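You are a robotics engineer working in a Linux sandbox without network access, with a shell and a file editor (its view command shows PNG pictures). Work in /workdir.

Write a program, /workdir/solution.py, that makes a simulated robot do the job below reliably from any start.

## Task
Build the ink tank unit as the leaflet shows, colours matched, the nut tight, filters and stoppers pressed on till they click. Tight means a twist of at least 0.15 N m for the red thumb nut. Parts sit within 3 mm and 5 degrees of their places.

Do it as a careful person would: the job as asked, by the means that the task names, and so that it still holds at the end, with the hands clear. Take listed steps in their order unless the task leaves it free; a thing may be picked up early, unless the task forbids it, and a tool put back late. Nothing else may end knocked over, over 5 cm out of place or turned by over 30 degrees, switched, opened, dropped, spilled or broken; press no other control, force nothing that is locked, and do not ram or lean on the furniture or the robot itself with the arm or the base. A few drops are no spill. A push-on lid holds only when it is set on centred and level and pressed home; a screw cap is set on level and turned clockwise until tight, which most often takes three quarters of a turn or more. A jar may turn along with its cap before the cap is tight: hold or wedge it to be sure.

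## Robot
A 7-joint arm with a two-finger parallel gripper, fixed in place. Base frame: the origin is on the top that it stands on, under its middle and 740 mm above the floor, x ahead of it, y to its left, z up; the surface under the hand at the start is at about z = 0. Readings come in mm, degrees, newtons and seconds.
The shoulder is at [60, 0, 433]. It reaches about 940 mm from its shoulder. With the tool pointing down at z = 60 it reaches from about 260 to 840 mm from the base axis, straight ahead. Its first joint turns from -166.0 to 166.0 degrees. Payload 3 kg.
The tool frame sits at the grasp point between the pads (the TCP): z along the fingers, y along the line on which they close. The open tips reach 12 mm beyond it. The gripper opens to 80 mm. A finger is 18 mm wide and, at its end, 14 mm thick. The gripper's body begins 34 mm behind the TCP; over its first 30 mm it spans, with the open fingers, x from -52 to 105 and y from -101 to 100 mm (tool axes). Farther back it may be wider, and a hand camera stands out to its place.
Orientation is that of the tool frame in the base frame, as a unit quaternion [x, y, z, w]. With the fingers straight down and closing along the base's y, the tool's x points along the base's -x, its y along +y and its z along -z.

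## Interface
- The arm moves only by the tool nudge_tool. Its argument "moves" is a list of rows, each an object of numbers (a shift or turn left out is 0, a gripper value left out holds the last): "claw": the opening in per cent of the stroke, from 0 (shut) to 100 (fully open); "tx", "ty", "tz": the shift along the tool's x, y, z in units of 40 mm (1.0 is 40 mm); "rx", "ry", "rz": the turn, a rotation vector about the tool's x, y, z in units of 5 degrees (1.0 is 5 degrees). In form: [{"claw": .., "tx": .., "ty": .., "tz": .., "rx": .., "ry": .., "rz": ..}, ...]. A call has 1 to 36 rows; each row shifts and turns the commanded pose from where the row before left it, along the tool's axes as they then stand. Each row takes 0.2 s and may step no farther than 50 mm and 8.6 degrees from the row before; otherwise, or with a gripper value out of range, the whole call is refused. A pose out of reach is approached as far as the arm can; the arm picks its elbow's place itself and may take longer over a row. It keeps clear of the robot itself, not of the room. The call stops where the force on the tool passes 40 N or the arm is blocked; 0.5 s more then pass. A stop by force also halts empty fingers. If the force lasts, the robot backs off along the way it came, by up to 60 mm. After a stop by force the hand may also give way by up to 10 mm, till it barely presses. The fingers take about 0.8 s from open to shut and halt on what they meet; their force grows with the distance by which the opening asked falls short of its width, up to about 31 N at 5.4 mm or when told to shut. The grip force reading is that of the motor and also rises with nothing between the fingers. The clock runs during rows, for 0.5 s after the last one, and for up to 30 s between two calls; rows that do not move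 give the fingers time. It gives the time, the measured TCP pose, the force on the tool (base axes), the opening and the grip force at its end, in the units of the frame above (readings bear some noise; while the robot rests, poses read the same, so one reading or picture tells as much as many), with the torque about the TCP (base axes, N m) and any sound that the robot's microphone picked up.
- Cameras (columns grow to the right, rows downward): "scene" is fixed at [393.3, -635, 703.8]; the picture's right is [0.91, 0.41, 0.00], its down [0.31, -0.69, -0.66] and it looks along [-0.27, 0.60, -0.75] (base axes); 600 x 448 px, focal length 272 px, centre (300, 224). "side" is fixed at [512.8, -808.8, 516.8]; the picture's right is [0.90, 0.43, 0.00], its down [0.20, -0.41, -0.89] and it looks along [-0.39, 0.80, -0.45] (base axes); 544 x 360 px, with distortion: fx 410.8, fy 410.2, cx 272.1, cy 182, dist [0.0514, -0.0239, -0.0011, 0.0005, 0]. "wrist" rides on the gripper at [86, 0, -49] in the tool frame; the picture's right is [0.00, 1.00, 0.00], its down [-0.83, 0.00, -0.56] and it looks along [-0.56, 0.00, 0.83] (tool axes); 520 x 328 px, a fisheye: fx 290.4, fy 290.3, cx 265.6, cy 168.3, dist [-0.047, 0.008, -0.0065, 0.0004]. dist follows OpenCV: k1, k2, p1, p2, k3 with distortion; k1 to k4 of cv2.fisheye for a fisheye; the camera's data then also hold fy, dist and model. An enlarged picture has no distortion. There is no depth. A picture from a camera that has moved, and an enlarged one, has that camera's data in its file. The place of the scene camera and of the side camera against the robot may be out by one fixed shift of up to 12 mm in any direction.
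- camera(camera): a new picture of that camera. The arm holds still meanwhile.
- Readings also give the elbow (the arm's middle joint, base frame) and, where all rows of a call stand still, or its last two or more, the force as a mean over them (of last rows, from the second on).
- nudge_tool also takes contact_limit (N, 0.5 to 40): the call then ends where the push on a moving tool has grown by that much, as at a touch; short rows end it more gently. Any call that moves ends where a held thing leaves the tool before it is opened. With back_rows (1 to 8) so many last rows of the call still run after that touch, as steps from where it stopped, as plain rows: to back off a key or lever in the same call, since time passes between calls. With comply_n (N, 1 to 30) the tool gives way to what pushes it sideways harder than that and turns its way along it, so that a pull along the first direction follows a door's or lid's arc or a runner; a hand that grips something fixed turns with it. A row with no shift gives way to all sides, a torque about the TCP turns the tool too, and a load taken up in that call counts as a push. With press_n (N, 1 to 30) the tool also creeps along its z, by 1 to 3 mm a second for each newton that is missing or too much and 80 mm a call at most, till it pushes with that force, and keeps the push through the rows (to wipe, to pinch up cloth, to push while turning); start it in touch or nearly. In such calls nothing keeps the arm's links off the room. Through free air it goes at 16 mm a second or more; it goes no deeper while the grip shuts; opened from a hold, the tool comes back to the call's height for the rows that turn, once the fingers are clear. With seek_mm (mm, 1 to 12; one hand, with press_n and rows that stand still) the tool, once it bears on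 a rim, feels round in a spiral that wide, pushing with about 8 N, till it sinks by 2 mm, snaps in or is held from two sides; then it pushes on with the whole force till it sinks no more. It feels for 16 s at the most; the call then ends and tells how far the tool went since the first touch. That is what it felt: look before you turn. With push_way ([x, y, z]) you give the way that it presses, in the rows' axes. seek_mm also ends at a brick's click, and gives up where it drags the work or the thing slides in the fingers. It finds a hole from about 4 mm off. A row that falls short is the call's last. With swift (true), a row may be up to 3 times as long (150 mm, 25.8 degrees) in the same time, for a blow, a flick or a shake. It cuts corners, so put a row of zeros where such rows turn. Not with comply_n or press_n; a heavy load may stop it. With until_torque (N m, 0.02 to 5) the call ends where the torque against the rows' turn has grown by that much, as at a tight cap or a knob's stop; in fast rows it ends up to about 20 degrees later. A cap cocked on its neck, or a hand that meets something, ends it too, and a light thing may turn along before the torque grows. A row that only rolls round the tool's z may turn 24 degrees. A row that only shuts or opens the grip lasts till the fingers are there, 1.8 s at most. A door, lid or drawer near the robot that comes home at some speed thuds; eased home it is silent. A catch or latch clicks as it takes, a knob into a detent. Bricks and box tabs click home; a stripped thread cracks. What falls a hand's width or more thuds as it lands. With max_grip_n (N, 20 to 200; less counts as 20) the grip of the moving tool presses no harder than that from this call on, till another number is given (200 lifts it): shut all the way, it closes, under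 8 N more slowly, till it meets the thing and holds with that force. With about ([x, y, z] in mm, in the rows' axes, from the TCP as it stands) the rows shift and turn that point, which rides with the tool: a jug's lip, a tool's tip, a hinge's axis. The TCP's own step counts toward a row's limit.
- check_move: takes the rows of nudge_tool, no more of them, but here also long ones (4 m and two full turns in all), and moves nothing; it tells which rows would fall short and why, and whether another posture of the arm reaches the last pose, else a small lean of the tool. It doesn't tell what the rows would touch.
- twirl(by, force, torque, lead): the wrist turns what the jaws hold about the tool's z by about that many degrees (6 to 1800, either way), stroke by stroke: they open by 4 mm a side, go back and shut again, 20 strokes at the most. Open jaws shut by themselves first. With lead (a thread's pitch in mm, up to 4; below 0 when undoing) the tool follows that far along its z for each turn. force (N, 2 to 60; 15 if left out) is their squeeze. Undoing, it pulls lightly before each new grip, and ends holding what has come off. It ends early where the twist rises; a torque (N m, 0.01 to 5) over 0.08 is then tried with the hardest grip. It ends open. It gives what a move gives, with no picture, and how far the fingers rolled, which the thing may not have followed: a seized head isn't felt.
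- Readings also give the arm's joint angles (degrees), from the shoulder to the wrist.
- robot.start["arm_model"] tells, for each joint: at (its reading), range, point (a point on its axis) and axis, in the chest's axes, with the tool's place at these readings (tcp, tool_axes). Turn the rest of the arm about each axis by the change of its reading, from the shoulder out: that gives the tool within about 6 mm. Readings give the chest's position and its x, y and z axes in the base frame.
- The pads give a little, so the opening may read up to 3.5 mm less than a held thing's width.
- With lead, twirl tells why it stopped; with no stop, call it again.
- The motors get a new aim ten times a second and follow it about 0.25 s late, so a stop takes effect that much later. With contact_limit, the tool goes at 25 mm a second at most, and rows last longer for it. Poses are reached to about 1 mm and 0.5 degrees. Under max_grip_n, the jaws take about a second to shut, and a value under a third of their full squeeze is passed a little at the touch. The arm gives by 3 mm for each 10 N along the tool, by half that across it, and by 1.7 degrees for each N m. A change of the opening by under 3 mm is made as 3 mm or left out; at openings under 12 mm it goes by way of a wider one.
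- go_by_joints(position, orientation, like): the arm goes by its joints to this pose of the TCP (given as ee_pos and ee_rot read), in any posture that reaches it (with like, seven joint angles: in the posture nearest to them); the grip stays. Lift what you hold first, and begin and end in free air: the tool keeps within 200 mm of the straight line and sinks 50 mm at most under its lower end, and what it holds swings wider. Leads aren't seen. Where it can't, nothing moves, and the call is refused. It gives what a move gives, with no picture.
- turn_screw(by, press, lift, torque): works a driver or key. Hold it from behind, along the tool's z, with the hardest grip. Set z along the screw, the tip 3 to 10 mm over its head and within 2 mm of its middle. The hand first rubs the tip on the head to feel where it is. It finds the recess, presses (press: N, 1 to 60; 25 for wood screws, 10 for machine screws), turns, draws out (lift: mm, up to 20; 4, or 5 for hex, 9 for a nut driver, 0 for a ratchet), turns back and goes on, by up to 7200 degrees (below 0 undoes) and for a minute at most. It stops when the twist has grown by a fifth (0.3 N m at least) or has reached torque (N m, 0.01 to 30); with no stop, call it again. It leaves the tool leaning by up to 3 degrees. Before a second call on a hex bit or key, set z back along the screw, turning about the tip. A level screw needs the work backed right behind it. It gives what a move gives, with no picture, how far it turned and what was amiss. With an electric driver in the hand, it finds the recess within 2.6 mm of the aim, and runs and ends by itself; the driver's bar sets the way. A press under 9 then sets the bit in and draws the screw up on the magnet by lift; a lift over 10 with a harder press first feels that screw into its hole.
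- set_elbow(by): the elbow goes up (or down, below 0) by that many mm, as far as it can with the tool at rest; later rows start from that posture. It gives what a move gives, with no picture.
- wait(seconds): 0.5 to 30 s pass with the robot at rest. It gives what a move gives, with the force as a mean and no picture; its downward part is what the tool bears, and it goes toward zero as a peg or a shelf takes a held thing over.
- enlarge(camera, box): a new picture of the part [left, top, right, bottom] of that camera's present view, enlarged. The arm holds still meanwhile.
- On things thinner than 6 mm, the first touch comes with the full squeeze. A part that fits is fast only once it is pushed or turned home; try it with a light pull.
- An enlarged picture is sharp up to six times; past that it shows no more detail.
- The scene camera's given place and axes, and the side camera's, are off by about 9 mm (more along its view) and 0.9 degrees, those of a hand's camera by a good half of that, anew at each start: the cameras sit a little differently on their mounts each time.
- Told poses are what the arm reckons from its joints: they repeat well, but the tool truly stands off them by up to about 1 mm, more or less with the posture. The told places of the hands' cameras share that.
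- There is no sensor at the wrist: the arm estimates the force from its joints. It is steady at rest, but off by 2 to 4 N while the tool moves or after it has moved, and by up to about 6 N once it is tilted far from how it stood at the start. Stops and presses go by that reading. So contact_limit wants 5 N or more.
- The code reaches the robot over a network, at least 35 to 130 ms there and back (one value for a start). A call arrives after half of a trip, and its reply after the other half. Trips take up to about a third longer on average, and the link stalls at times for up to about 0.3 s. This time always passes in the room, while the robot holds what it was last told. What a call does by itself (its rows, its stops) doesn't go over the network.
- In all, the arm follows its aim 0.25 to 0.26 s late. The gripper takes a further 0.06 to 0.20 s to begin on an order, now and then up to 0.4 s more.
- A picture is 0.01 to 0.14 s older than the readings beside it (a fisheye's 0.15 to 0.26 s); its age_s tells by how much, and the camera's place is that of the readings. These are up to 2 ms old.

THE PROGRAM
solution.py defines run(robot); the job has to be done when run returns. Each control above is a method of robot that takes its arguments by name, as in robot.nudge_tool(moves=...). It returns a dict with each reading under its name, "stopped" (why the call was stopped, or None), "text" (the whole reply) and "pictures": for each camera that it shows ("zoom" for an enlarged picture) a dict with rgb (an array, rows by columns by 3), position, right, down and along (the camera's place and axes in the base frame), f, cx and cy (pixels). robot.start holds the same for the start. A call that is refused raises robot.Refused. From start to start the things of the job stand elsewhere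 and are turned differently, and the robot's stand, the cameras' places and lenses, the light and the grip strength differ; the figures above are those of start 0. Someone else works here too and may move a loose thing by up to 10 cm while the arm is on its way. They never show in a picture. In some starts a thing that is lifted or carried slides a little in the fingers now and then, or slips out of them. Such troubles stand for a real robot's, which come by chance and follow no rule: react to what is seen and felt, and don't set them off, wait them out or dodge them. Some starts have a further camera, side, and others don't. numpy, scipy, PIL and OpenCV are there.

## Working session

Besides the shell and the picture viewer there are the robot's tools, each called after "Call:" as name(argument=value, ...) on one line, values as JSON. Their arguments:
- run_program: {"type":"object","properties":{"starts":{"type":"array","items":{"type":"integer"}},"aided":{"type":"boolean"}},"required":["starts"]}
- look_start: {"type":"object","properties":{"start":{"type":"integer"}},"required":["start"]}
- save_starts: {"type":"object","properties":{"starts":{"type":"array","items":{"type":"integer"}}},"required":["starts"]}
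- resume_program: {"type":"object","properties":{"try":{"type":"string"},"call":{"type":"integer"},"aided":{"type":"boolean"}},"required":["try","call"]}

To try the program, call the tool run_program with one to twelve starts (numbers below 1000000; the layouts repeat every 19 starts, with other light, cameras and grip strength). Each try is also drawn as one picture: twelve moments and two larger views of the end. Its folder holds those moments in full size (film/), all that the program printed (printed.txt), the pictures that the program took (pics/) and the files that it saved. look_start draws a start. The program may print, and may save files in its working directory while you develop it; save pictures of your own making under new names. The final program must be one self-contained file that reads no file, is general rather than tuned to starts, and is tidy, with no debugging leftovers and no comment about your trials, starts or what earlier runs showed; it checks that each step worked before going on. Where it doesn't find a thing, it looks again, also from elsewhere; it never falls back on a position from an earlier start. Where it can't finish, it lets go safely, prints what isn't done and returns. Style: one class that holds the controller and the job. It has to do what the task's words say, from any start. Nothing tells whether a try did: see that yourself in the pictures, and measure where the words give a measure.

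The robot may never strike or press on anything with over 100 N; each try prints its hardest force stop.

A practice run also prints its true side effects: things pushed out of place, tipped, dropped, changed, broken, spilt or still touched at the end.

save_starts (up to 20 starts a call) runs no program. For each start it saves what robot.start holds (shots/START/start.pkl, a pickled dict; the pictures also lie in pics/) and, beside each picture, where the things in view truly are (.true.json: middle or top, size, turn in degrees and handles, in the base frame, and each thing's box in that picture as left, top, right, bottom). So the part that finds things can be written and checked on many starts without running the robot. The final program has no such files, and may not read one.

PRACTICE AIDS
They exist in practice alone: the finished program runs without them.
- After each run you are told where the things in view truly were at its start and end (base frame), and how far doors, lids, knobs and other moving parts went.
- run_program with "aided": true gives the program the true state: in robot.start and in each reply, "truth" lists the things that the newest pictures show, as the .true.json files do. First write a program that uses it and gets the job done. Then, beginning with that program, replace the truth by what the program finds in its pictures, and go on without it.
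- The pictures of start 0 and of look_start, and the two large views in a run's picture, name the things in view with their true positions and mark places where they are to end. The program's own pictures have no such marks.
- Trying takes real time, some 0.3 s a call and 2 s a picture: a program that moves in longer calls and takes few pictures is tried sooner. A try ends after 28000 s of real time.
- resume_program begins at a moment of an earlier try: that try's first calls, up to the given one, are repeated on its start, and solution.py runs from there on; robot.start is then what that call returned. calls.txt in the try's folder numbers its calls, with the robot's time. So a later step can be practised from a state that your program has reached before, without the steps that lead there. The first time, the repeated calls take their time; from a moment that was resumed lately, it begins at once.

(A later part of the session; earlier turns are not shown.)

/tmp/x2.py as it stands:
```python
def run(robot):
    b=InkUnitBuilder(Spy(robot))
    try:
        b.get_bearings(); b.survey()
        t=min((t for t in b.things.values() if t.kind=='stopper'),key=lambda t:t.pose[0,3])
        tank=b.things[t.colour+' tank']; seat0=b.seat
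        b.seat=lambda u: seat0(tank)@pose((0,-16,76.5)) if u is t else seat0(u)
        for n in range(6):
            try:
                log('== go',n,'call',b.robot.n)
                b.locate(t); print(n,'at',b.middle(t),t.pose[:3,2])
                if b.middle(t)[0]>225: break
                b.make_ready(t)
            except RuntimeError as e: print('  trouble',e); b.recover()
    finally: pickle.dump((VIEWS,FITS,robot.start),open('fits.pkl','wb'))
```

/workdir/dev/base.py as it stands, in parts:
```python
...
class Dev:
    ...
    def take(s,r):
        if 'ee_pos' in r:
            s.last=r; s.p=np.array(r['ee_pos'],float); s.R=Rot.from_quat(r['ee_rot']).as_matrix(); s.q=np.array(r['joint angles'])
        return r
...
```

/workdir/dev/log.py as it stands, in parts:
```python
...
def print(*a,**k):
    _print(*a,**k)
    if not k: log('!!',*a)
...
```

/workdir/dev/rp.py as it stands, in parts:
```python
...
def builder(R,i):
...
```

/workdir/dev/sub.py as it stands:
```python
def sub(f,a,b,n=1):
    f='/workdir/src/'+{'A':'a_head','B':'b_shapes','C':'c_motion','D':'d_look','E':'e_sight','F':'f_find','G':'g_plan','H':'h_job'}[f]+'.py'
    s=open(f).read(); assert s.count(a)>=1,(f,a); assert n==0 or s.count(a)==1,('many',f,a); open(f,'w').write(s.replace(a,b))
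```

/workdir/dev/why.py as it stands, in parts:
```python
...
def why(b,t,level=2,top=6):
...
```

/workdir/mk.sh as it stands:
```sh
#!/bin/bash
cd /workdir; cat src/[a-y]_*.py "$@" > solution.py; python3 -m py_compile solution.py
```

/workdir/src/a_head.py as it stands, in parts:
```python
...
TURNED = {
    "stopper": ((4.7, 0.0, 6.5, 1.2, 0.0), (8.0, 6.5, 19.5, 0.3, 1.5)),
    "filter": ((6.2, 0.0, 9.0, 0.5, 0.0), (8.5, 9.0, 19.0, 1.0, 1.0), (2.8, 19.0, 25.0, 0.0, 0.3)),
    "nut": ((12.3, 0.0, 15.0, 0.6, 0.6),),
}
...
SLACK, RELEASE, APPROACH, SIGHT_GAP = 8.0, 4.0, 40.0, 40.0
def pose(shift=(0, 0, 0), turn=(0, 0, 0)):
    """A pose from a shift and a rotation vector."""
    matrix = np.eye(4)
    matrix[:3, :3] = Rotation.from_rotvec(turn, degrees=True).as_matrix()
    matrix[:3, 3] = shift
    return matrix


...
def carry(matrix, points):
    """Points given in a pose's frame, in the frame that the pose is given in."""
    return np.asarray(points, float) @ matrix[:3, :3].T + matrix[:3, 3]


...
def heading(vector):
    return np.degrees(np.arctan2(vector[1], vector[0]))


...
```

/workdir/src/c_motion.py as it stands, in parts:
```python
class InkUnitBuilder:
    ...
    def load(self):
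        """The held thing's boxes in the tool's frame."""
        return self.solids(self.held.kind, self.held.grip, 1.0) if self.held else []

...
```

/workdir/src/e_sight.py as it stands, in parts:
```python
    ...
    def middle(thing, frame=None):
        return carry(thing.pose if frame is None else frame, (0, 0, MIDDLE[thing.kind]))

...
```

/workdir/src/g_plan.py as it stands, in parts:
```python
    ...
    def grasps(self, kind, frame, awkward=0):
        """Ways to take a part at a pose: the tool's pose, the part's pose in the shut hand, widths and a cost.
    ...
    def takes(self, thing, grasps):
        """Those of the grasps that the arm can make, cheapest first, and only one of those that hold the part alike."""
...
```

```bash
cd /workdir && cat src/h_job.py
```

```text
    # ------------------------------------------------------------------ handling

    def lower(self, goal, slow):
        """Goes down to the goal, the last `slow` mm gently. Gives the height that is left if a touch stops it."""
        way = self.tool[:3, 3] - goal[:3, 3]
        above = pose(unit(way) * min(slow, np.linalg.norm(way))) @ goal
        reply = self.nudge(self.rows(above, 5.0) + self.rows(goal, 1.5, start=above), contact_limit=TOUCH)
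        left = self.tool[2, 3] - goal[2, 3]
        if np.linalg.norm(self.tool[:3, 3] - goal[:3, 3]) > 3 and not reply["stopped"]:
            raise RuntimeError("the arm doesn't reach down there")
        return left if reply["stopped"] else 0.0

    def press(self, force, **options):
        """Pushes straight down."""
        return self.nudge([{}] * 10, press_n=force, push_way=(-self.tool[2, :3]).tolist(), **options)

    def check_hold(self):
        if self.gap < self.held.width - 4:
            raise RuntimeError(f"the {self.held.name} slipped in the fingers")

    def let_go(self, slack, rise):
        """Opens the fingers a little, notes where the part stays and goes up."""
        thing, self.held = self.held, None
        self.place(thing, self.tool @ thing.grip, 2.0)
        self.set_opening(max(thing.width + slack, self.gap))
        self.line(raised(self.tool, rise), 10.0)

    def rise(self):
        for station in self.way_up():
            self.line(station, 10.0)

    def close_on(self, thing, take):
        """Shuts the fingers on a thing, after a last look at it from just above."""
        thing.failed.append(take.tool)
        self.set_opening(take.opening)
        self.go(take.joints)
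        before = thing.pose
        if thing.colour == "wood":
            self.watch_trays([self.look(take.tool[:3, 3], 250)])
        else:
            fit = self.settled(thing, before, [self.look(self.middle(thing), CLOSE_UP[thing.kind][1])])
            if fit.views and fit.share < SEEN - 0.1:
                raise RuntimeError(f"the {thing.name} is no longer where it was")
            self.place(thing, fit.pose)
        change = thing.pose @ np.linalg.inv(before)
        goal = change @ take.tool
        if np.linalg.norm(turn_of(change)) > 8 or np.linalg.norm((goal - take.tool)[:3, 3]) > 4:
            raise RuntimeError(f"the {thing.name} has shifted")
        self.line(change @ take.start)
        if self.lower(goal, 4.0) > 3.0:
            raise RuntimeError(f"something was in the way of the fingers at the {thing.name}")
        miss = np.linalg.inv(self.tool) @ goal
        self.held, thing.grip, thing.width = thing, pose((0, -miss[1, 3], 0)) @ miss @ take.grip, take.width
        self.set_opening(0)
        self.rest()
        if not max(take.width - 4, 0.8) < self.gap < take.opening - SLACK + 1.5:
            self.let_go(SLACK, 0)
            raise RuntimeError(f"the fingers didn't get a good hold of the {thing.name}")
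        thing.width = min(take.width, self.gap + 2.5)
        thing.failed.clear()

    def pick(self, thing, take):
        self.close_on(thing, take)
        self.rise()
        self.check_hold()

    def check_grip(self):
        """Sees how the part lies in the fingers."""
        thing = self.held
        self.check_hold()
        frame = self.tool @ thing.grip
        view = self.look(self.middle(thing, frame), {"tank": 130, "bar": 200}.get(thing.kind, 45))
        pads, fits, view.hand = self.tool @ pose((0, 0, PAD_Z)), [], view.hand[:6]
        slips = [(0, 0, 1), (0, 4, 1), (0, 0, 6)] + [(turn, 8, 6) for turn in (0, 10, -10, 22, -22, 40, -40)]
        trials = [((0, turn, 0), search, (1.2, 0.3, 1.2, 0.7, play, 0.7)) for turn, search, play in slips]
        trials += [((x, 0, z), 2, (1.2, 1.2, 1.2, 6, 6, 6)) for x, z in product((-9, 9), repeat=2) if thing.kind in TURNED]
        for turn, search, spread in trials:
            guess = pads @ pose(turn=turn) @ np.linalg.inv(pads) @ frame
            fits.append(self.fit(thing, guess, [view], search, spread, pads, slop=0.1))
            fits[-1].evidence -= 0.1 * sum(spread)
            if fits[0].share > SEEN + 0.3:
                break
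        best = best_of(fits)
        if best.share < SEEN - 0.1:
            raise RuntimeError(f"I can't make out how the {thing.name} lies in the fingers")
        thing.grip = np.linalg.inv(self.tool) @ best.pose

    def lay_down(self):
        """Lays the held part on a clear place, so that it is well to take again."""
        thing = self.held
        plan = next(filter(None, (self.laying(thing, thing.grip, thing.width, *rests) for rests in self.resting_poses(thing))), None)
        if plan is None:
            raise RuntimeError(f"I find no place to lay the {thing.name} down")
        self.go(plan.joints)
        self.check_hold()
        self.lower(raised(plan.tool, -4.0), 14.0)
        self.let_go(SLACK, APPROACH)

    def cramped(self):
        """Whether the unit has been moved so near the robot's stand or the leaflet that the hand lacks room round it."""
        boxes = self.obstacles(*(thing for thing in self.things.values() if thing is not self.leaflet))
        here, there = box_gaps(raised(np.array([[self.holder.pose], [self.holder.home]]), 195), np.array([(125.0, 125.0, 135.0)]), boxes)
        return here < min(there - (25 if self.things["clamp bar"].seated else 4), 10)

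    def slide(self, thing, way, turn=np.zeros(3)):
        """Slides the unit or a tray as far along a way as one grasp allows. Tells whether there was such a grasp."""
        start, cargo, grasps, plans = thing.pose, self.cargo(thing), self.grasps(thing.kind, thing.pose), []
        steps = np.array([pose(start[:3, 3] + share * way, share * turn) @ pose(-start[:3, 3]) for share in np.linspace(0, 1, 11)])
        boxes, free = self.obstacles(thing, *cargo), self.clear_steps(thing, steps)
        for grasp in grasps:
            grasp.cost += abs(np.cross((grasp.tool - start)[:3, 3], unit(way))[2]) / 20
        for take in self.takes(thing, grasps)[:40]:
            tools = steps @ take.tool
            clear = free & (self.clearance(tools, boxes, take.opening) > 1) & self.follow(tools, take.joints)[1]
            count = np.argmin(np.append(clear, False))
            if (count - 1) / 10 * np.linalg.norm(way) > 12:
                plans.append((take.cost - count, take, steps[count - 1]))
        if plans:
            _, take, change = min(plans, key=lambda plan: plan[0])
            try:
                self.close_on(thing, take)
                self.nudge(self.rows(change @ self.tool, 4.0), contact_limit=DRAG)
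            finally:
                if self.held:
                    self.let_go(SLACK, APPROACH)
                for part in cargo * (thing is not self.holder):
                    part.pose = thing.pose @ np.linalg.inv(start) @ part.pose
        return bool(plans)

    def slide_back(self):
        """Slides the unit towards its place. Tells whether there was a way to.

        The hand goes a little farther, as the unit lags behind it. It doesn't turn the unit by the nut.
        """
        holder = self.holder
        way = (holder.home - holder.pose)[:3, 3] * (1, 1, 0)
        turn = turn_of(holder.home @ np.linalg.inv(holder.pose)) * (not self.things["thumb nut"].begun)
        holder.tries, holder.doubt = holder.tries + 1, 5.0
        slid = self.slide(holder, way + 15 * unit(way), turn)
        self.locate(holder)
        return slid

    def make_ready(self, thing):
        """Gets a part that can't go straight into the unit a step on: lays it anew, or slides a tray to make room."""
        take = self.roundabout_take(thing, 0) or self.roundabout_take(thing, 1)
        if not take and any(self.slide(tray, way) for tray, way in self.tray_shifts(thing)):
            return
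        take = take or self.roundabout_take(thing, 2)
        if not take:
            raise RuntimeError(f"I find no way to take the {thing.name}")
        self.pick(thing, take)
        self.lay_down()

    # ------------------------------------------------------------------ assembling

    def sight_unit(self, thing):
        """Renews from here where the unit stands, and the tank on which a part is to sit. Gives the picture."""
        view = self.look(self.seat(thing)[:3, 3], 160)
        level = raised(self.holder.pose, TABLE - self.holder.pose[2, 3])
        fit = best_of(self.fit(self.holder, level, [view], search, (3, 3, 0.4, 0.05, 0.05, 1), slop=0.05) for search in (0, 6))
        if fit.share < SEEN - 0.15:
            self.holder.doubt = 5.0
            raise RuntimeError("the unit is no longer where it was")
        self.place(self.holder, fit.pose)
        if thing.kind in PORT_Y:
            tank = self.things[f"{thing.colour} tank"]
            fit = self.fit(tank, tank.pose, [view], 1, (0.5, 0.5, 0.2, 0.2, 0.2, 0.7), slop=0.05)
            if fit.share > SEEN:
                self.place(tank, fit.pose)
        return view

    def over_seat(self, thing, frame):
        """How high a part at this pose is above its seat, or None if it isn't in line with that."""
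        offset = np.linalg.inv(self.seat(thing)) @ frame
        upright = (abs(offset[2, 2]) if thing.kind in ("nut", "bar") else offset[2, 2]) > 0.985
        x, y, z = self.middle(thing, offset)
        return z - MIDDLE[thing.kind] if upright and np.hypot(x, y) < 4 else None

    def sight_in(self, thing):
        """Brings the held part over its seat by sight. Gives the tool's pose with the part home."""
        for _ in range(3):
            plan = self.setting(thing, thing.grip, thing.width, spare=-0.3)
            if plan.cost == np.inf or not self.fit_grip(thing.kind, thing.grip):
                raise RuntimeError(f"the {thing.name} can't be set in as it is held")
            self.go(plan.joints)
            planned = self.seat(thing) @ plan.spin @ np.linalg.inv(thing.grip)
            self.check_grip()
            self.sight_unit(thing)
            goal = self.seat(thing) @ plan.spin @ np.linalg.inv(thing.grip)
            change = np.linalg.inv(planned) @ goal
            if np.linalg.norm(change[:3, 3]) < 4 and np.linalg.norm(turn_of(change)) < 3:
                self.line(raised(goal, self.tool[2, 3] - goal[2, 3]))
                return goal
        raise RuntimeError(f"the {thing.name} doesn't stay put in the fingers")

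    def set_on(self, thing):
        """Feels the held part onto its seat, and presses it on if it is one that clicks."""
        entry, clicks = ENTRY[thing.kind], thing.kind in PORT_Y
        for _ in range(3):
            goal = self.sight_in(thing)
            self.clicked = False
            if self.lower(raised(goal, entry - 2), 6.0) < 0.5:
                self.lower(raised(goal, -1.0), 6.0)
            self.check_hold()
            if self.tool[2, 3] - goal[2, 3] > (8.0 if thing.kind == "nut" else 2.0) or clicks and not self.clicked:
                self.press(PRESS[thing.kind], seek_mm=3 if thing.kind in TURNED else 4)
                self.check_hold()
            left = self.tool[2, 3] - goal[2, 3]
            if self.clicked or left < (entry - 1.5 if thing.kind in TURNED else 3.0):
                thing.begun = True
                return
            self.line(raised(self.tool, HOVER[thing.kind] - left), 10.0)
        raise RuntimeError(f"the {thing.name} doesn't go in")

    def height_on_seat(self, thing):
        """How far above its seat a part stands, as seen from here."""
        view, seat = self.sight_unit(thing), self.seat(thing)
        if thing.kind in TURNED:
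            view = self.look(self.middle(thing, seat), 70)
        tilt = 3 if thing.kind in TURNED else 1
        fit = best_of(self.fit(thing, raised(seat, height), [view], search, (0.5, 0.5, 3, tilt, tilt, 1), slop=0.2)
                      for height in (0, 3, 6, 9) for search in (0, 2))
        height = self.over_seat(thing, fit.pose)
        if fit.share < SEEN - 0.05 or height is None:
            thing.begun = False
            raise RuntimeError(f"I don't see the {thing.name} on its seat")
        self.place(thing, raised(seat, height), 0.3)
        return height

    def come_over(self, thing, tools, opening):
        """Takes the empty hand above the best of some poses at a part on its seat. Gives that pose, set by sight."""
        joints, costs = self.ways_down(tools, self.obstacles(thing), opening, HOVER[thing.kind])
        if thing.kind == "nut":
            costs += self.twirl_costs(joints)
        if costs.min() == np.inf:
            raise RuntimeError(f"I find no way to the {thing.name}")
        self.set_opening(opening)
        self.go(joints[costs.argmin()])
        before = thing.pose[:3, 3]
        self.height_on_seat(thing)
        goal = pose(thing.pose[:3, 3] - before) @ tools[costs.argmin()]
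        self.line(raised(goal, self.tool[2, 3] - goal[2, 3]))
        return goal

    def tighten(self, nut):
        """Runs the nut down the stud till the twist is reached. Tells whether it was."""
        if self.held is None:
            grips = spun(hand_pose(carry(nut.pose, (0, 0, GRIP_AT["nut"][0] + PAD_Z)), 0), 20)
            if self.lower(self.come_over(nut, grips, nut.width + 12), 4.0) > 2:
                raise RuntimeError("something was in the way of the fingers at the nut")
            self.held, nut.grip = nut, np.linalg.inv(self.tool) @ nut.pose
        start, tight = self.tool[:2, 3], False
        for _ in range(14):
            tight = "rose to the torque" in self.note(self.robot.twirl(by=300, torque=TIGHT, lead=THREAD_PITCH))["text"]
            if tight or self.room(self.joints)[:6].min() < 3 or np.linalg.norm(self.tool[:2, 3] - start) > 4:
                break
        self.let_go(SLACK, HOVER["nut"])
        return tight

    def press_home(self, thing):
        """Presses on a part's top with the shut fingers. Tells whether it clicked."""
        top = carry(thing.pose, (0, 0, TURNED[thing.kind][-1][2]))
        self.clicked = False
        self.lower(raised(self.come_over(thing, spun(hand_pose(top + (0, 0, FINGER_TIP), 0), 15), 0.0), -5.0), 9.0)
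        self.press(PRESS[thing.kind] + 2)
        self.line(raised(self.tool, HOVER[thing.kind]), 10.0)
        return self.clicked

    def make_fast(self, thing):
        """Lets go of a part on its seat, tightens it or presses it home, and checks that it sits."""
        if thing.kind == "nut":
            sits = self.tighten(thing) and self.height_on_seat(thing) < 1.8
        elif thing.kind in PORT_Y:
            sits = self.held is thing and self.clicked
            if self.held:
                self.let_go(RELEASE, HOVER[thing.kind])
                self.place(thing, raised(self.seat(thing), 2.0), 0.3)
            sits = sits or self.press_home(thing) or self.press_home(thing) or self.height_on_seat(thing) < 0.7
        else:
            if self.held:
                self.let_go(SLACK, 45.0)
            sits = thing.begun = self.height_on_seat(thing) < (4.0 if thing.kind == "bar" else 2.0)
        if not sits:
            raise RuntimeError(f"the {thing.name} doesn't sit fast yet")
        self.place(thing, self.seat(thing), 0.3)
        thing.seated = True

    # ------------------------------------------------------------------ the job

    def work_on(self, thing):
        """One go at a part: finds it, takes it, and builds it in or lays it down better."""
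        if self.holder.doubt > 1:
            self.locate(self.holder)
        while self.cramped() and self.holder.tries < MOST_TRIES:
            if self.held:
                self.lay_down()
            if not self.slide_back():
                break
        if not (self.held or thing.begun):
            self.locate(thing)
            height = self.over_seat(thing, thing.pose)
            thing.begun = height is not None and height < (ENTRY[thing.kind] if thing.kind in TURNED else 2.0) and (
                thing.kind != "tank" or thing.pose[:3, 1] @ self.holder.pose[:3, 1] > 0)
        if not (self.held or thing.begun):
            self.watch_tanks(self.middle(thing))
            take = self.direct_take(thing)
            if not take:
                return self.make_ready(thing)
            self.pick(thing, take)
        if not thing.begun:
            self.set_on(thing)
        self.make_fast(thing)

    def recover(self):
        """Gets the hand up after something went wrong, and empty unless it is the unit that has moved."""
        thing = self.held
        if thing:
            height = self.over_seat(thing, self.tool @ thing.grip)
            if thing.begun or height is not None and height < ENTRY[thing.kind] - 1.5:
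                self.let_go(RELEASE if thing.kind in PORT_Y else SLACK, 0.0)
        self.rest()
        if self.held and self.gap < 2.5:
            self.held, fallen = None, self.tool @ thing.grip
            self.place(thing, raised(fallen, TABLE - corners(self.solids(thing.kind, fallen))[:, 2].min()), 5.0)
            thing.tries -= 0.8
        if self.tool[2, 3] < 160:
            self.rise()
        if self.held and self.holder.doubt <= 1:
            self.lay_down()

    def next_part(self):
        """The part to work on: of the first kind that isn't built in, one just lost, else the least troublesome."""
        for kind in ("tank", "bar", "nut", "filter", "stopper"):
            waiting = [thing for thing in self.things.values() if thing.kind == kind and not thing.seated]
            if waiting:
                return self.held or min(waiting, key=lambda thing: (thing.doubt < 5 or thing.tries > 4, thing.tries // 2))
        return None

    def stand_clear(self):
        """Lets go of anything held where it can do no harm, and takes the hand away."""
        def set_down():
            if self.held:
                self.lower(raised(self.tool, -self.tool[2, 3]), 30.0)
                self.let_go(SLACK, APPROACH)

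        for step in (self.recover, lambda: self.held and self.lay_down(), set_down, lambda: self.go_high(heading(self.tool[:3, 3]))):
            with suppress(RuntimeError, self.robot.Refused):
                step()

    def build(self):
        troubles = 0
        while (thing := self.next_part()) and thing.tries < MOST_TRIES and troubles < MOST_TROUBLES:
            try:
                if troubles:
                    self.recover()
                thing = self.next_part()
                thing.tries += 1
                if self.known_ground is None:
                    self.get_bearings()
                    self.survey()
                self.work_on(thing)
                troubles = 0
            except (RuntimeError, self.robot.Refused) as trouble:
                print(f"Trouble with the {thing.name}: {trouble}.")
                troubles += 1
        self.stand_clear()
        missing = [thing.name for thing in self.things.values() if thing.kind in ENTRY and not thing.seated]
        print(f"Not done: {', '.join(missing)}." if missing else "The ink tank unit is built.")


def run(robot):
    InkUnitBuilder(robot).build()
```

```bash
cd /workdir && ./mk.sh dev/log.py /tmp/x2.py && cp /tmp/x2.py dev/x2.py
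```

```text
(no output)
```

Call:
run_program(starts=[5,10], aided=true)

```text
start 5: the program ran to its end; ended at 274 s after 216 calls; force stops 0; side effects: none; picture: runs/042_start5/film.png
truly, at the start (base frame, mm): ink tank holder middle [506.0, 201.0, 53.0], turned -135.0 degrees; cyan ink tank middle [540.0, 513.0, 42.0], turned -38.0 degrees; magenta ink tank middle [747.0, 228.0, 48.0], turned -135.0 degrees; yellow ink tank middle [638.0, 430.0, 48.0], turned 12.0 degrees; black ink tank middle [621.0, 121.0, 42.0], turned -66.0 degrees; clamp bar middle [740.0, 406.0, 19.0], turned -45.0 degrees; cyan stopper middle [281.0, 41.0, 14.0], turned 148.0 degrees; cyan air filter middle [334.0, -143.0, 15.0], turned -40.0 degrees; magenta stopper middle [173.0, -98.0, 8.0], turned -143.0 degrees; magenta air filter middle [308.0, -32.0, 15.0], turned 78.0 degrees; yellow stopper middle [216.0, -12.0, 14.0], turned 157.0 degrees; yellow air filter middle [551.0, 98.0, 9.0], turned 28.0 degrees; black stopper middle [213.0, 160.0, 8.0], turned -98.0 degrees; black air filter middle [431.0, -97.0, 15.0], turned 86.0 degrees; red thumb nut middle [386.0, -48.0, 14.0], turned -10.0 degrees
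truly, at the end (base frame, mm): ink tank holder middle [507.0, 202.0, 53.0], turned -134.0 degrees; cyan ink tank middle [540.0, 513.0, 42.0], turned -38.0 degrees; magenta ink tank middle [747.0, 228.0, 48.0], turned -135.0 degrees; yellow ink tank middle [638.0, 430.0, 48.0], turned 12.0 degrees; black ink tank middle [621.0, 121.0, 42.0], turned -66.0 degrees; clamp bar middle [740.0, 406.0, 19.0], turned -45.0 degrees; cyan stopper middle [310.0, 55.0, 14.0], turned -122.0 degrees; cyan air filter middle [366.0, -130.0, 15.0], turned -129.0 degrees; magenta stopper middle [421.0, 341.0, 8.0], turned 170.0 degrees; magenta air filter middle [336.0, -17.0, 15.0], turned 169.0 degrees; yellow stopper middle [246.0, 1.0, 14.0], turned 73.0 degrees; yellow air filter middle [551.0, 98.0, 9.0], turned 28.0 degrees; black stopper middle [213.0, 160.0, 8.0], turned -98.0 degrees; black air filter middle [460.0, -80.0, 15.0], turned 178.0 degrees; red thumb nut middle [417.0, -32.0, 14.0], turned -9.0 degrees; ink tank tray middle [740.0, 378.0, 7.0], turned -135.0 degrees
0 at [172.8 -97.5   8.3] [-0.6  0.8 -0. ]
1 at [172.6 -97.5   8.3] [-0.6  0.8 -0. ]
  trouble the magenta stopper is no longer where it was
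2 at [ 222.7 -163.8    8.3] [-0.6  0.8  0. ]
3 at [422.  342.2   8.3] [ 0.2  1.  -0. ]

start 10: the program ran to its end; ended at 406 s after 208 calls; force stops 0; side effects: none; picture: runs/042_start10/film.png
truly, at the start (base frame, mm): ink tank holder middle [266.0, 250.0, 53.0], turned -90.0 degrees; cyan ink tank middle [269.0, 440.0, 48.0], turned -90.0 degrees; magenta ink tank middle [387.0, 238.0, 42.0], turned 72.0 degrees; yellow ink tank middle [195.0, 440.0, 48.0], turned -90.0 degrees; black ink tank middle [343.0, 440.0, 48.0], turned -90.0 degrees; clamp bar middle [286.0, 560.0, 19.0], turned 0.0 degrees; cyan stopper middle [226.0, -132.0, 14.0], turned 170.0 degrees; cyan air filter middle [306.0, -191.0, 15.0], turned -128.0 degrees; magenta stopper middle [234.0, -3.0, 14.0], turned -145.0 degrees; magenta air filter middle [317.0, -152.0, 14.0], turned 71.0 degrees; yellow stopper middle [169.0, 11.0, 14.0], turned -57.0 degrees; yellow air filter middle [388.0, 310.0, 9.0], turned -95.0 degrees; black stopper middle [229.0, -196.0, 15.0], turned 91.0 degrees; black air filter middle [264.0, -134.0, 15.0], turned 92.0 degrees; red thumb nut middle [338.0, -51.0, 14.0], turned -118.0 degrees; ink unit leaflet middle [586.0, 250.0, 133.0], turned -90.0 degrees
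truly, at the end (base frame, mm): ink tank holder middle [266.0, 250.0, 53.0], turned -90.0 degrees; cyan ink tank middle [269.0, 440.0, 48.0], turned -90.0 degrees; magenta ink tank middle [387.0, 238.0, 42.0], turned 72.0 degrees; yellow ink tank middle [195.0, 440.0, 48.0], turned -90.0 degrees; black ink tank middle [343.0, 440.0, 48.0], turned -90.0 degrees; clamp bar middle [286.0, 560.0, 19.0], turned 0.0 degrees; cyan stopper middle [242.0, -105.0, 14.0], turned 170.0 degrees; cyan air filter middle [322.0, -164.0, 15.0], turned -128.0 degrees; magenta stopper middle [250.0, 24.0, 14.0], turned -145.0 degrees; magenta air filter middle [333.0, -125.0, 15.0], turned 70.0 degrees; yellow stopper middle [185.0, 38.0, 14.0], turned -57.0 degrees; yellow air filter middle [388.0, 310.0, 9.0], turned -95.0 degrees; black stopper middle [246.0, -170.0, 15.0], turned 33.0 degrees; black air filter middle [280.0, -107.0, 15.0], turned 91.0 degrees; red thumb nut middle [354.0, -24.0, 14.0], turned -118.0 degrees; ink fittings tray middle [318.0, -39.0, 8.0], turned -92.0 degrees
0 at [167.7   9.9  14.3] [-0.8 -0.5 -0. ]
1 at [183.8  37.   14.3] [-0.8 -0.5  0. ]
  trouble I find no way to take the yellow stopper
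2 at [183.8  37.1  14.3] [-0.8 -0.5  0. ]
  trouble I find no way to take the yellow stopper
3 at [183.7  36.9  14.3] [-0.8 -0.5  0. ]
  trouble I find no way to take the yellow stopper
4 at [183.9  36.8  14.3] [-0.8 -0.5 -0. ]
  trouble I find no way to take the yellow stopper
5 at [183.9  36.9  14.3] [-0.8 -0.5  0. ]
  trouble I find no way to take the yellow stopper
```

```bash
cd /workdir && grep -vE "sight.*survey|fit.*survey" runs/042_start10/log.txt | sed -n '/== go 0/,/== go 3/p' | cut -c1-220; cat dev/rp.py; cat dev/why.py; cat dev/lay.py
```

```text
== go 0 call 96
  sight44 examine yellow stopper ['0.94/5.9', '0.94/5.9', '0.57/1.9'] [167.5   9.8  13.9] axis [-0.8 -0.5 -0. ] err [-0.5 -0.5 -0.1] 0.5s
  fit45 examine yellow stopper share 0.94 ev 5.9 moved [ 0.3  0.  -0. ] [ 0.  -0.   0.1] err [-0.2 -0.5  0.3]
  fit46 examine fittings tray share 0.69 ev 4.6 moved [-0.2  0.  -0. ] [-0. -0. -0.] 
  fit47 examine tank tray share 0.00 ev -0.0 moved [0. 0. 0.] [0. 0. 0.] 
!! 0 at [167.7   9.9  14.3] [-0.8 -0.5 -0. ]
  take48 None 0.2s
  take49 None 1.1s
  shifts [array([18.8, 30.4,  0. ]), array([ 18.8, -30.2,   0. ])] 6.4s
  SLIDE fittings tray [18.8 30.4  0. ]
  fit50 close_on fittings tray share 0.36 ev -0.3 moved [-1.1  0.  -0. ] [-0.   0.   0.1] 
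  fit51 close_on tank tray share 0.00 ev -0.0 moved [0. 0. 0.] [0. 0. 0.] 
   #119 nudge_tool {'contact_limit': 7.0} [396.7  72.9  18.8] F [0.  0.2 0.2] gap 11.7   
  lower left 0.0
   #120 nudge_tool {} [396.8  72.7  18.9] F [0.1 0.1 0.3] gap 4.6   
   #122 nudge_tool {'contact_limit': 25.0} [413.   99.4  18.8] F [-0.8 -2.  -0.9] gap 4.6   
== go 1 call 124
  sight52 examine yellow stopper ['0.94/6.0', '0.94/5.9', '0.39/-0.1'] [183.6  36.9  13.9] axis [-0.8 -0.5  0. ] err [-0.3 -0.4 -0.1] 0.4s
  fit53 examine yellow stopper share 0.93 ev 5.8 moved [ 0.2  0.  -0. ] [-0.  0.  0.] err [-0.1 -0.3  0.3]
  fit54 examine fittings tray share 0.61 ev 3.7 moved [-0.3 -0.7 -0.1] [-0.  -0.  -0.4] 
  fit55 examine tank tray share 0.00 ev -0.0 moved [0. 0. 0.] [0. 0. 0.] 
!! 1 at [183.8  37.   14.3] [-0.8 -0.5  0. ]
  take56 None 0.2s
  take57 None 0.9s
  shifts [] 5.9s
  take58 None 2.5s
!!   trouble I find no way to take the yellow stopper
  RECOVER
== go 2 call 142
  sight59 examine yellow stopper ['0.94/5.9', '0.94/5.9', '0.63/2.5'] [183.6  37.   13.7] axis [-0.8 -0.5  0. ] err [-0.4 -0.4 -0.3] 0.4s
  fit60 examine yellow stopper share 0.94 ev 5.9 moved [ 0.2  0.1 -0. ] [-0.  0.  0.] err [-0.2 -0.3  0.3]
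  fit61 examine fittings tray share 0.63 ev 3.8 moved [ 0.  -0.2 -0.1] [-0. -0. -0.] 
  fit62 examine tank tray share 0.00 ev -0.0 moved [0. 0. 0.] [0. 0. 0.] 
!! 2 at [183.8  37.1  14.3] [-0.8 -0.5  0. ]
  take63 None 0.2s
  take64 None 1.0s
  shifts [] 6.1s
  take65 None 2.6s
!!   trouble I find no way to take the yellow stopper
  RECOVER
== go 3 call 159
"""replay helper: load fits.pkl of a run"""
import sys,pickle,copy,numpy as np,cv2,glob,os
from types import SimpleNamespace
np.set_printoptions(precision=1,suppress=True,linewidth=200)
src=''.join(open(f).read() for f in sorted(glob.glob('/workdir/src/[a-y]_*.py')))
exec(compile(src,'sol','exec'),globals())
class Rb:
    class Refused(Exception): pass
def load(run):
    run=run if os.path.isdir(run) else glob.glob('/workdir/runs/'+run)[0]
    V,F,start=pickle.load(open(run+'/fits.pkl','rb'))
    for f in F: f.setdefault('tag',None)
    return SimpleNamespace(V=V,F=F,start=start,dir=run)
def builder(R,i):
    r=Rb(); r.start=R.start; b=InkUnitBuilder(r); s=copy.deepcopy(R.F[i]['state'])
    for n,t in s['things'].items(): vars(b.things[n]).update(vars(t))
    b.held=s['held'] and b.things[s['held']]
    for k in('mount','tool','joints','gap','known_ground'): setattr(b,k,s[k])
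    for t in [b.holder]+b.trays:
        if t.home is None: t.home=s['home'] if t is b.holder and s.get('home') is not None else t.pose

    return b
def view(R,b,k):
    d=R.V[k]; rgb=cv2.imdecode(d['png'],1)
    v=SimpleNamespace(logs=np.log(cv2.GaussianBlur(rgb.astype(np.float32),(0,0),0.8)+12),blurred={},rgb=rgb,id=k,**{q:d[q] for q in('told','tool','hand','f','centre')})
    return b.settle_eye(v)
def overlay(b,v,items,h=420):
    im=np.ascontiguousarray(v.rgb[...,::-1]).copy()
    for (t,P),c in zip(items,[(0,255,0),(255,0,255),(0,255,255),(255,255,0)]*9):
        o=outline(v,t,P,0.8*GRAIN[t.kind]/2)
        for p in o.pixels: cv2.circle(im,(int(round(p[0])),int(round(p[1]))),1,c,-1)
    return cv2.resize(im,(int(im.shape[1]*h/im.shape[0]),h),interpolation=cv2.INTER_AREA)
def sheet(ims,cols=3,path='/tmp/a.png'):
    w=max(i.shape[1] for i in ims); h=max(i.shape[0] for i in ims); rows=-(-len(ims)//cols)
    S=np.zeros((rows*h,cols*w,3),np.uint8)
    for k,i in enumerate(ims): S[k//cols*h:k//cols*h+i.shape[0],k%cols*w:k%cols*w+i.shape[1]]=i
    cv2.imwrite(path,S)
def show(R,ids,cols=3,h=380):
    ims=[]
    for i in ids:
        f=R.F[i]; b=builder(R,i); t=b.things[f['name']]
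        for k in f['views'][:3]:
            im=overlay(b,view(R,b,k),[(t,f['pose'])] if f['pose'] is not None else [],h); cv2.putText(im,'%d %s'%(i,f['name']),(5,18),0,0.6,(255,255,255),2); ims.append(im)
    sheet(ims,cols)
if __name__=='__main__':
    show(load(sys.argv[1]),[int(a) for a in sys.argv[2:]])
import sys; sys.path.insert(0,'/workdir/dev')
from mc import *
def why(b,t,level=2,top=6):
    G=b.grasps(t.kind,t.pose,level); boxes=b.obstacles(t); own=b.solids(t.kind,t.pose); print(t.name,b.middle(t),t.pose[:3,2],len(G),'grasps')
    names=['plat','foot','pole']+['base']*4+['col']*14
    for u in b.things.values():
        if u.pose is not None and u is not t: names+=[u.name]*len(b.solids(u.kind,u.pose))
    res=[]
    for op,w in {(g.opening,g.width) for g in G}:
        A=[g for g in G if (g.opening,g.width)==(op,w)]; T=np.array([g.tool for g in A])
        c=np.array([b.clearance(T,b.floors(),op,w,most=8.),b.clearance(T,boxes,op,w,most=8.),b.clearance(raised(T,20),boxes,op,most=8.),b.clearance(raised(T,40),boxes,op,most=8.),b.clearance(T,own,op,most=8.)-1]).T
        res+=list(zip(c.tolist(),A))
    res.sort(key=lambda r:-min(r[0])); ik=b.postures(np.array([r[1].tool for r in res[:1500]]),boxes)[1]
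    print(' free',sum(min(r[0])>0 for r in res),'ik ok',sum((min(r[0])>0)&(k<np.inf) for r,k in zip(res,ik)))
    for (c,g),k in [x for x in zip(res,ik) if x[1]<np.inf][:top]:
        hb=b.hand_boxes(g.opening,g.width); T=raised(g.tool,(0,0,20,40,0)[int(np.argmin(c))])
        m=np.array([[box_gaps((T@h[0])[None,None],h[1][None],[o],25.)[0] for o in boxes] for h in hb]); i,j=np.unravel_index(m.argmin(),m.shape)
        print('  ',np.array(c),'z',g.tool[:3,2].round(2).tolist(),'x',g.tool[:3,0].round(2).tolist(),'at',g.tool[:3,3],'hand',i,names[j],'ik %.1f'%k)
if __name__=='__main__':
    for a in sys.argv[1:]:
        if ':' in a: s,n=a.split(':'); b=world(int(s)); t=b.things[n.replace('_',' ')]; [seat(b,u) for k in('tank','bar','nut','filter') for u in b.things.values() if u.kind==k]
        else: s,b,t=case(int(a))
        why(b,t,top=3)
"""offline worlds from truth"""
import sys,json,time; sys.path.insert(0,'/workdir/dev')
from rp import *
def truth(s):
    T={}
    for f in glob.glob('/workdir/shots/%d/pics/*.true.json'%s):
        d=json.load(open(f))
        for t in (d if isinstance(d,list) else d.get('things',d)): T[t['name']]=t
    return T
def world(s,sign=-1):
    r=Rb(); r.start=pickle.load(open('/workdir/shots/%d/start.pkl'%s,'rb')); b=InkUnitBuilder(r); T=truth(s)
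    h=T['ink tank holder']; H=pose((*h['centre'][:2],TABLE),(0,0,h['yaw'])); b.place(b.holder,H,.5)
    b.place(b.leaflet,H@pose((0,225,0)),4.); b.place(b.trays[0],H@pose((290,40,0)),1.); b.place(b.trays[1],H@pose((-290,40,0)),1.)
    for t in b.things.values():
        t.home=t.pose
        if t.pose is not None: continue
        n={'thumb nut':'red thumb nut'}.get(t.name,t.name.replace(' tank',' ink tank').replace(' filter',' air filter'))
        if n not in T: print('  missing',s,n); continue
        u=T[n]; c={'tank':41.5,'bar':0}.get(t.kind) if t.kind not in TURNED else TURNED[t.kind][-1][2]/2
        P=pose(u['centre'],(0,0,u['yaw']+(sign*90 if u['tilt']>30 else 0)))@pose(turn=(0,90 if u['tilt']>30 else 0,0))@pose((0,0,-c))
        b.place(t,b.rested(t,P),4.)
    places=[b.middle(t) for t in b.things.values() if t.pose is not None]+list(corners(b.floors()[1:]))+list(carry(b.leaflet.pose,[(-210,0,0),(210,0,0)]))
    b.known_ground=cv2.convexHull(np.array(places,np.float32)[:,:2].copy())
    return b
def plan(b,t):
    t0=time.time(); k=b.direct_take(t); s='direct'
    if k is None:
        k=b.roundabout_take(t,0) or b.roundabout_take(t,1); lv=''
        if not k:
            S=b.tray_shifts(t)
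            if S: return SimpleNamespace(cost=0),'SHOVE %s %.1fs'%([x[1][:2].round().tolist() for x in S],time.time()-t0)
            k=b.roundabout_take(t,2); lv='LEVEL2 '
        if not k: return None,'NONE %.1fs'%(time.time()-t0)
        for n,rests in enumerate(b.resting_poses(t)):
            L=b.laying(t,k.grip,k.width,*rests)
            if L: break
        s=lv+'set%d(%.0f)'%(n,L.cost)
    return k,'%s %.0f %.1fs'%(s,k.cost,time.time()-t0)
def seat(b,t): b.place(t,b.seat(t),.3); t.begun=t.seated=True
if __name__=='__main__':
  for s in map(int,sys.argv[1:]):
    b=world(s); out=[]
    for t in [t for k in('tank','bar','nut','filter','stopper') for t in b.things.values() if t.kind==k]:
        if t.pose is not None:
            t.doubt=.5; r=plan(b,t)[1]
            if t.kind in PORT_Y and abs(t.pose[2,2])<.5:
                c=TURNED[t.kind][-1][2]/2; t.pose=t.pose@pose((0,0,c),(180,0,0))@pose((0,0,-c)); r+=' / '+plan(b,t)[1]
            if 'NONE' in r or 'SHOVE' in r or 'set2' in r: out.append('%s %s: %s'%(t.name,b.middle(t)[:2],r))
        seat(b,t)
    print(s,out,flush=True)
```

View /workdir/runs/042_start10/film.png

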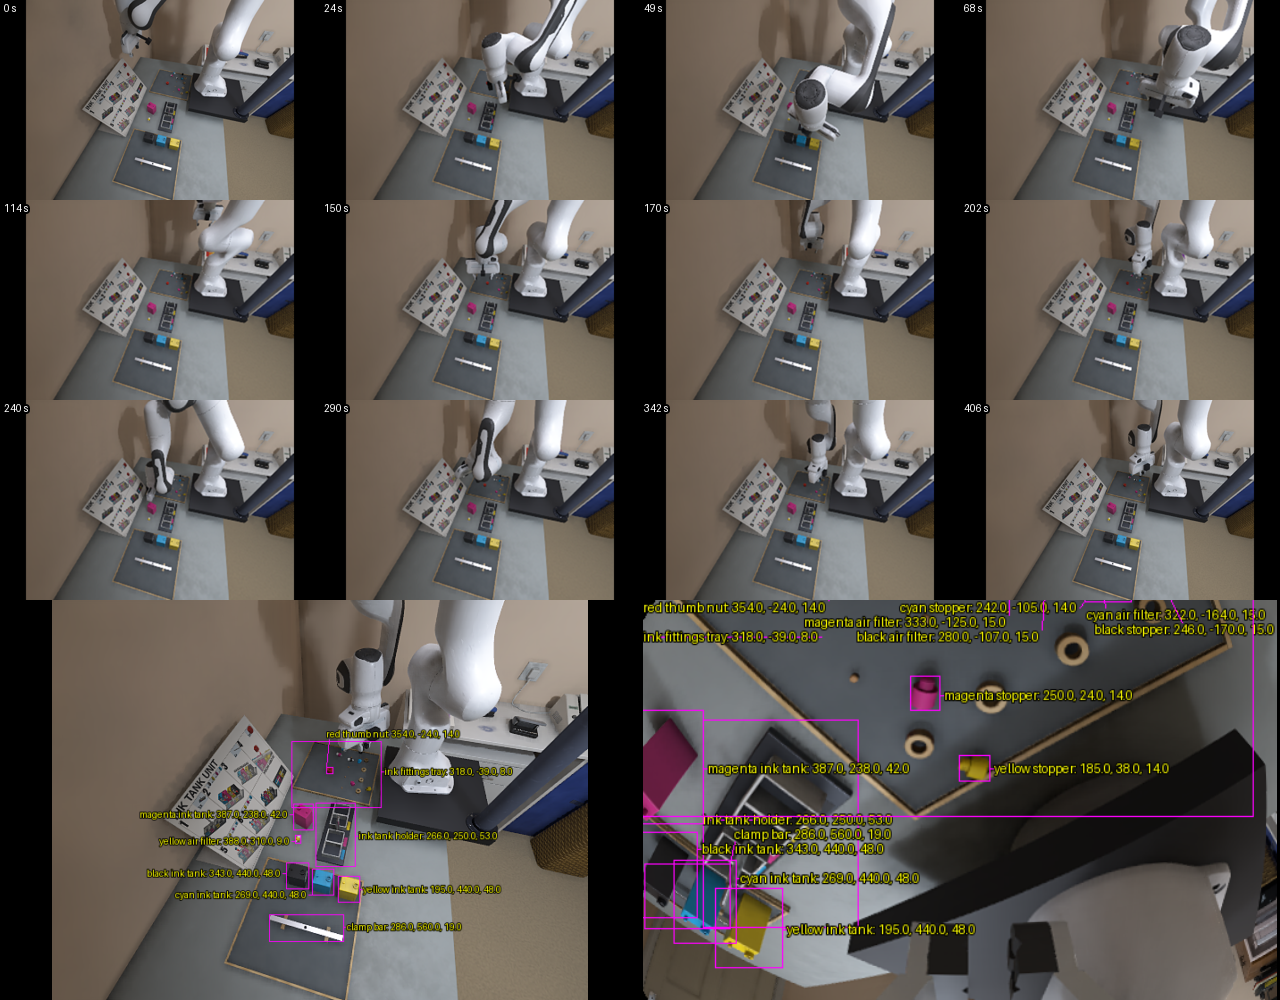

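```bash
cd /workdir && cat > /tmp/t1.py <<'E'
import sys; sys.path.insert(0,'/workdir/dev')
from why import *
R=load('042_start10'); b=builder(R,57); t=b.things['yellow stopper']
print(b.trays[0].pose[:3,3], b.trays[0].home[:3,3], heading(b.trays[0].pose[:3,0]),heading(b.trays[0].home[:3,0]))
print(carry(np.linalg.inv(b.trays[0].pose),b.middle(t)))
for lv in (1,2): why(b,t,lv)
tray=b.trays[0]; P,T=tray.pose,t.pose
for dx in (0,3,6,10,15,20,30):
  row=[]
  for dy in (-60,-27,0,5,10):
    s=pose((dx,dy,0)); tray.pose,t.pose=s@P,s@T
    row.append([len(b.takes(t,b.grasps(t.kind,t.pose,lv))) for lv in (0,1,2)])
  print(dx,row)
E
python3 /tmp/t1.py
```

```text
[316.1 -39.4   0. ] [301.2 -65.9   0. ] -92.78690744437972 -92.42293559789935
[ -69.9 -136.    13.2]
yellow stopper [183.8  37.   14.3] [-0.8 -0.5  0. ] 912 grasps
 free 0 ik ok 0
   [ 0.1 -4.3 -4.3 -3.6  4.1] z [-0.24, 0.05, -0.97] x [0.95, -0.22, -0.24] at [187.8  34.1  20.9] hand 3 plat ik 8.4
   [ 0.  -5.5  1.6  8.   1.6] z [-0.43, 0.08, -0.9] x [0.88, -0.17, -0.44] at [181.9  34.5  21.7] hand 7 fittings tray ik 5.7
   [ 0.  -5.8 -5.8  1.1  3.3] z [-0.24, -0.0, -0.97] x [0.97, 0.0, -0.24] at [182.9  35.9  20.9] hand 3 plat ik 8.3
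   [ 0.1 -5.9 -2.7 -4.9  3.5] z [-0.56, 0.25, -0.79] x [-0.72, 0.32, 0.62] at [186.7  36.8  22. ] hand 10 fittings tray ik 2.6
   [ 0.  -6.2  0.3  7.7  0.2] z [-0.43, 0.08, -0.9] x [0.88, -0.17, -0.44] at [180.2  33.4  21.7] hand 7 fittings tray ik 5.6
   [ 0.1 -6.5 -6.5 -5.7  4.6] z [-0.24, 0.05, -0.97] x [0.95, -0.22, -0.24] at [185.6  37.5  20.9] hand 3 plat ik 8.6
yellow stopper [183.8  37.   14.3] [-0.8 -0.5  0. ] 3174 grasps
 free 0 ik ok 0
   [ 0.7  0.9  0.9  1.1 -0.3] z [-0.24, -0.0, -0.97] x [0.97, 0.0, -0.24] at [189.6  40.3  21.5] hand 3 plat ik 7.9
   [ 0.   0.9  0.9  1.1 -0.3] z [-0.24, -0.0, -0.97] x [0.97, 0.0, -0.24] at [189.6  40.3  20.9] hand 3 plat ik 7.9
   [ 0.1 -2.1 -2.1 -1.4  1.3] z [-0.24, 0.05, -0.97] x [0.95, -0.22, -0.24] at [190.   30.8  20.9] hand 3 plat ik 8.3
   [ 0.8 -2.1 -2.1 -1.6  1.3] z [-0.24, 0.05, -0.97] x [0.95, -0.22, -0.24] at [190.   30.8  21.5] hand 3 plat ik 8.3
   [ 0.1 -2.1 -2.1 -0.2 -0.4] z [-0.24, 0.05, -0.97] x [0.95, -0.18, -0.24] at [189.6  40.1  20.9] hand 3 plat ik 8.3
   [ 0.7 -2.1 -2.1 -0.3 -0.4] z [-0.24, 0.05, -0.97] x [0.95, -0.18, -0.24] at [189.6  40.1  21.5] hand 3 plat ik 8.3
0 [[0, 0, 0], [0, 0, 0], [0, 0, 0], [0, 0, 0], [0, 0, 0]]
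3 [[0, 0, 3], [0, 0, 3], [0, 0, 3], [0, 0, 2], [0, 0, 2]]
6 [[0, 0, 3], [0, 0, 3], [0, 0, 3], [0, 0, 2], [0, 0, 2]]
10 [[0, 0, 3], [0, 0, 3], [0, 0, 4], [0, 0, 2], [0, 0, 2]]
15 [[0, 0, 4], [0, 0, 4], [0, 0, 4], [0, 0, 2], [0, 0, 2]]
20 [[0, 0, 4], [0, 0, 4], [0, 0, 4], [0, 0, 2], [0, 0, 0]]
30 [[0, 0, 11], [0, 0, 5], [0, 0, 7], [0, 0, 4], [0, 0, 1]]
```

```bash
cd /workdir && cp -r src dev/src_042 && cat > /tmp/e1.py <<'E'
import sys; sys.path.insert(0,'/workdir/dev')
from sub import sub
sub('G','''                opening = width + SLACK + 0.2 * (abs(skew) + abs(roll) * (kind not in TURNED))
''','''                span = width + 0.2 * (abs(skew) + abs(roll) * (kind not in TURNED))
                opening = span + (RELEASE if awkward > 1 else SLACK)
''')
sub('G','width=width, opening=opening, cost=cost))','width=width, span=span, opening=opening, cost=cost))')
sub('H','self.gap < take.opening - SLACK + 1.5','self.gap < take.span + 1.5')
E
python3 /tmp/e1.py; cat >> /tmp/t1.py <<'E'
tray.pose,t.pose=P,T
for k in b.takes(t,b.grasps(t.kind,t.pose,2)): print('%.1f'%k.cost,k.tool[:3,2].round(2).tolist(),k.tool[:3,1].round(2).tolist(),k.tool[:3,3],k.opening)
E
python3 /tmp/t1.py | tail -n 22
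```

```text
 free 0 ik ok 0
   [ 0.1 -4.3 -4.3 -3.6  4.1] z [-0.24, 0.05, -0.97] x [0.95, -0.22, -0.24] at [187.8  34.1  20.9] hand 3 plat ik 8.4
   [ 0.  -5.5  1.6  8.   1.6] z [-0.43, 0.08, -0.9] x [0.88, -0.17, -0.44] at [181.9  34.5  21.7] hand 7 fittings tray ik 5.7
   [ 0.  -5.8 -5.8  1.1  3.3] z [-0.24, -0.0, -0.97] x [0.97, 0.0, -0.24] at [182.9  35.9  20.9] hand 3 plat ik 8.3
   [ 0.1 -5.9 -2.7 -4.9  3.5] z [-0.56, 0.25, -0.79] x [-0.72, 0.32, 0.62] at [186.7  36.8  22. ] hand 10 fittings tray ik 2.6
   [ 0.  -6.2  0.3  7.7  0.2] z [-0.43, 0.08, -0.9] x [0.88, -0.17, -0.44] at [180.2  33.4  21.7] hand 7 fittings tray ik 5.6
   [ 0.1 -6.5 -6.5 -5.7  4.6] z [-0.24, 0.05, -0.97] x [0.95, -0.22, -0.24] at [185.6  37.5  20.9] hand 3 plat ik 8.6
yellow stopper [183.8  37.   14.3] [-0.8 -0.5  0. ] 3554 grasps
 free 0 ik ok 0
   [ 0.1 -2.1 -2.1 -1.4 -0.7] z [-0.24, 0.05, -0.97] x [0.95, -0.22, -0.24] at [190.   30.8  20.9] hand 3 plat ik 8.3
   [ 0.8 -2.1 -2.1 -1.6 -0.7] z [-0.24, 0.05, -0.97] x [0.95, -0.22, -0.24] at [190.   30.8  21.5] hand 3 plat ik 8.3
   [ 0.7  0.9  0.9  1.1 -2.3] z [-0.24, -0.0, -0.97] x [0.97, 0.0, -0.24] at [189.6  40.3  21.5] hand 3 plat ik 7.9
   [ 0.   0.9  0.9  1.1 -2.3] z [-0.24, -0.0, -0.97] x [0.97, 0.0, -0.24] at [189.6  40.3  20.9] hand 3 plat ik 7.9
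   [ 0.7 -2.1 -2.1 -0.3 -2.4] z [-0.24, 0.05, -0.97] x [0.95, -0.18, -0.24] at [189.6  40.1  21.5] hand 3 plat ik 8.3
   [ 0.1 -2.1 -2.1 -0.2 -2.4] z [-0.24, 0.05, -0.97] x [0.95, -0.18, -0.24] at [189.6  40.1  20.9] hand 3 plat ik 8.3
0 [[0, 0, 2], [0, 0, 0], [0, 0, 0], [0, 0, 0], [0, 0, 0]]
3 [[0, 0, 4], [0, 0, 1], [0, 0, 1], [0, 0, 0], [0, 0, 0]]
6 [[0, 0, 4], [0, 0, 1], [0, 0, 1], [0, 0, 0], [0, 0, 0]]
10 [[0, 0, 4], [0, 0, 1], [0, 0, 2], [0, 0, 0], [0, 0, 0]]
15 [[0, 0, 5], [0, 0, 3], [0, 0, 2], [0, 0, 0], [0, 0, 0]]
20 [[0, 0, 5], [0, 0, 5], [0, 0, 4], [0, 0, 0], [0, 0, 0]]
30 [[0, 0, 10], [0, 0, 6], [0, 0, 6], [0, 0, 1], [0, 0, 1]]
```

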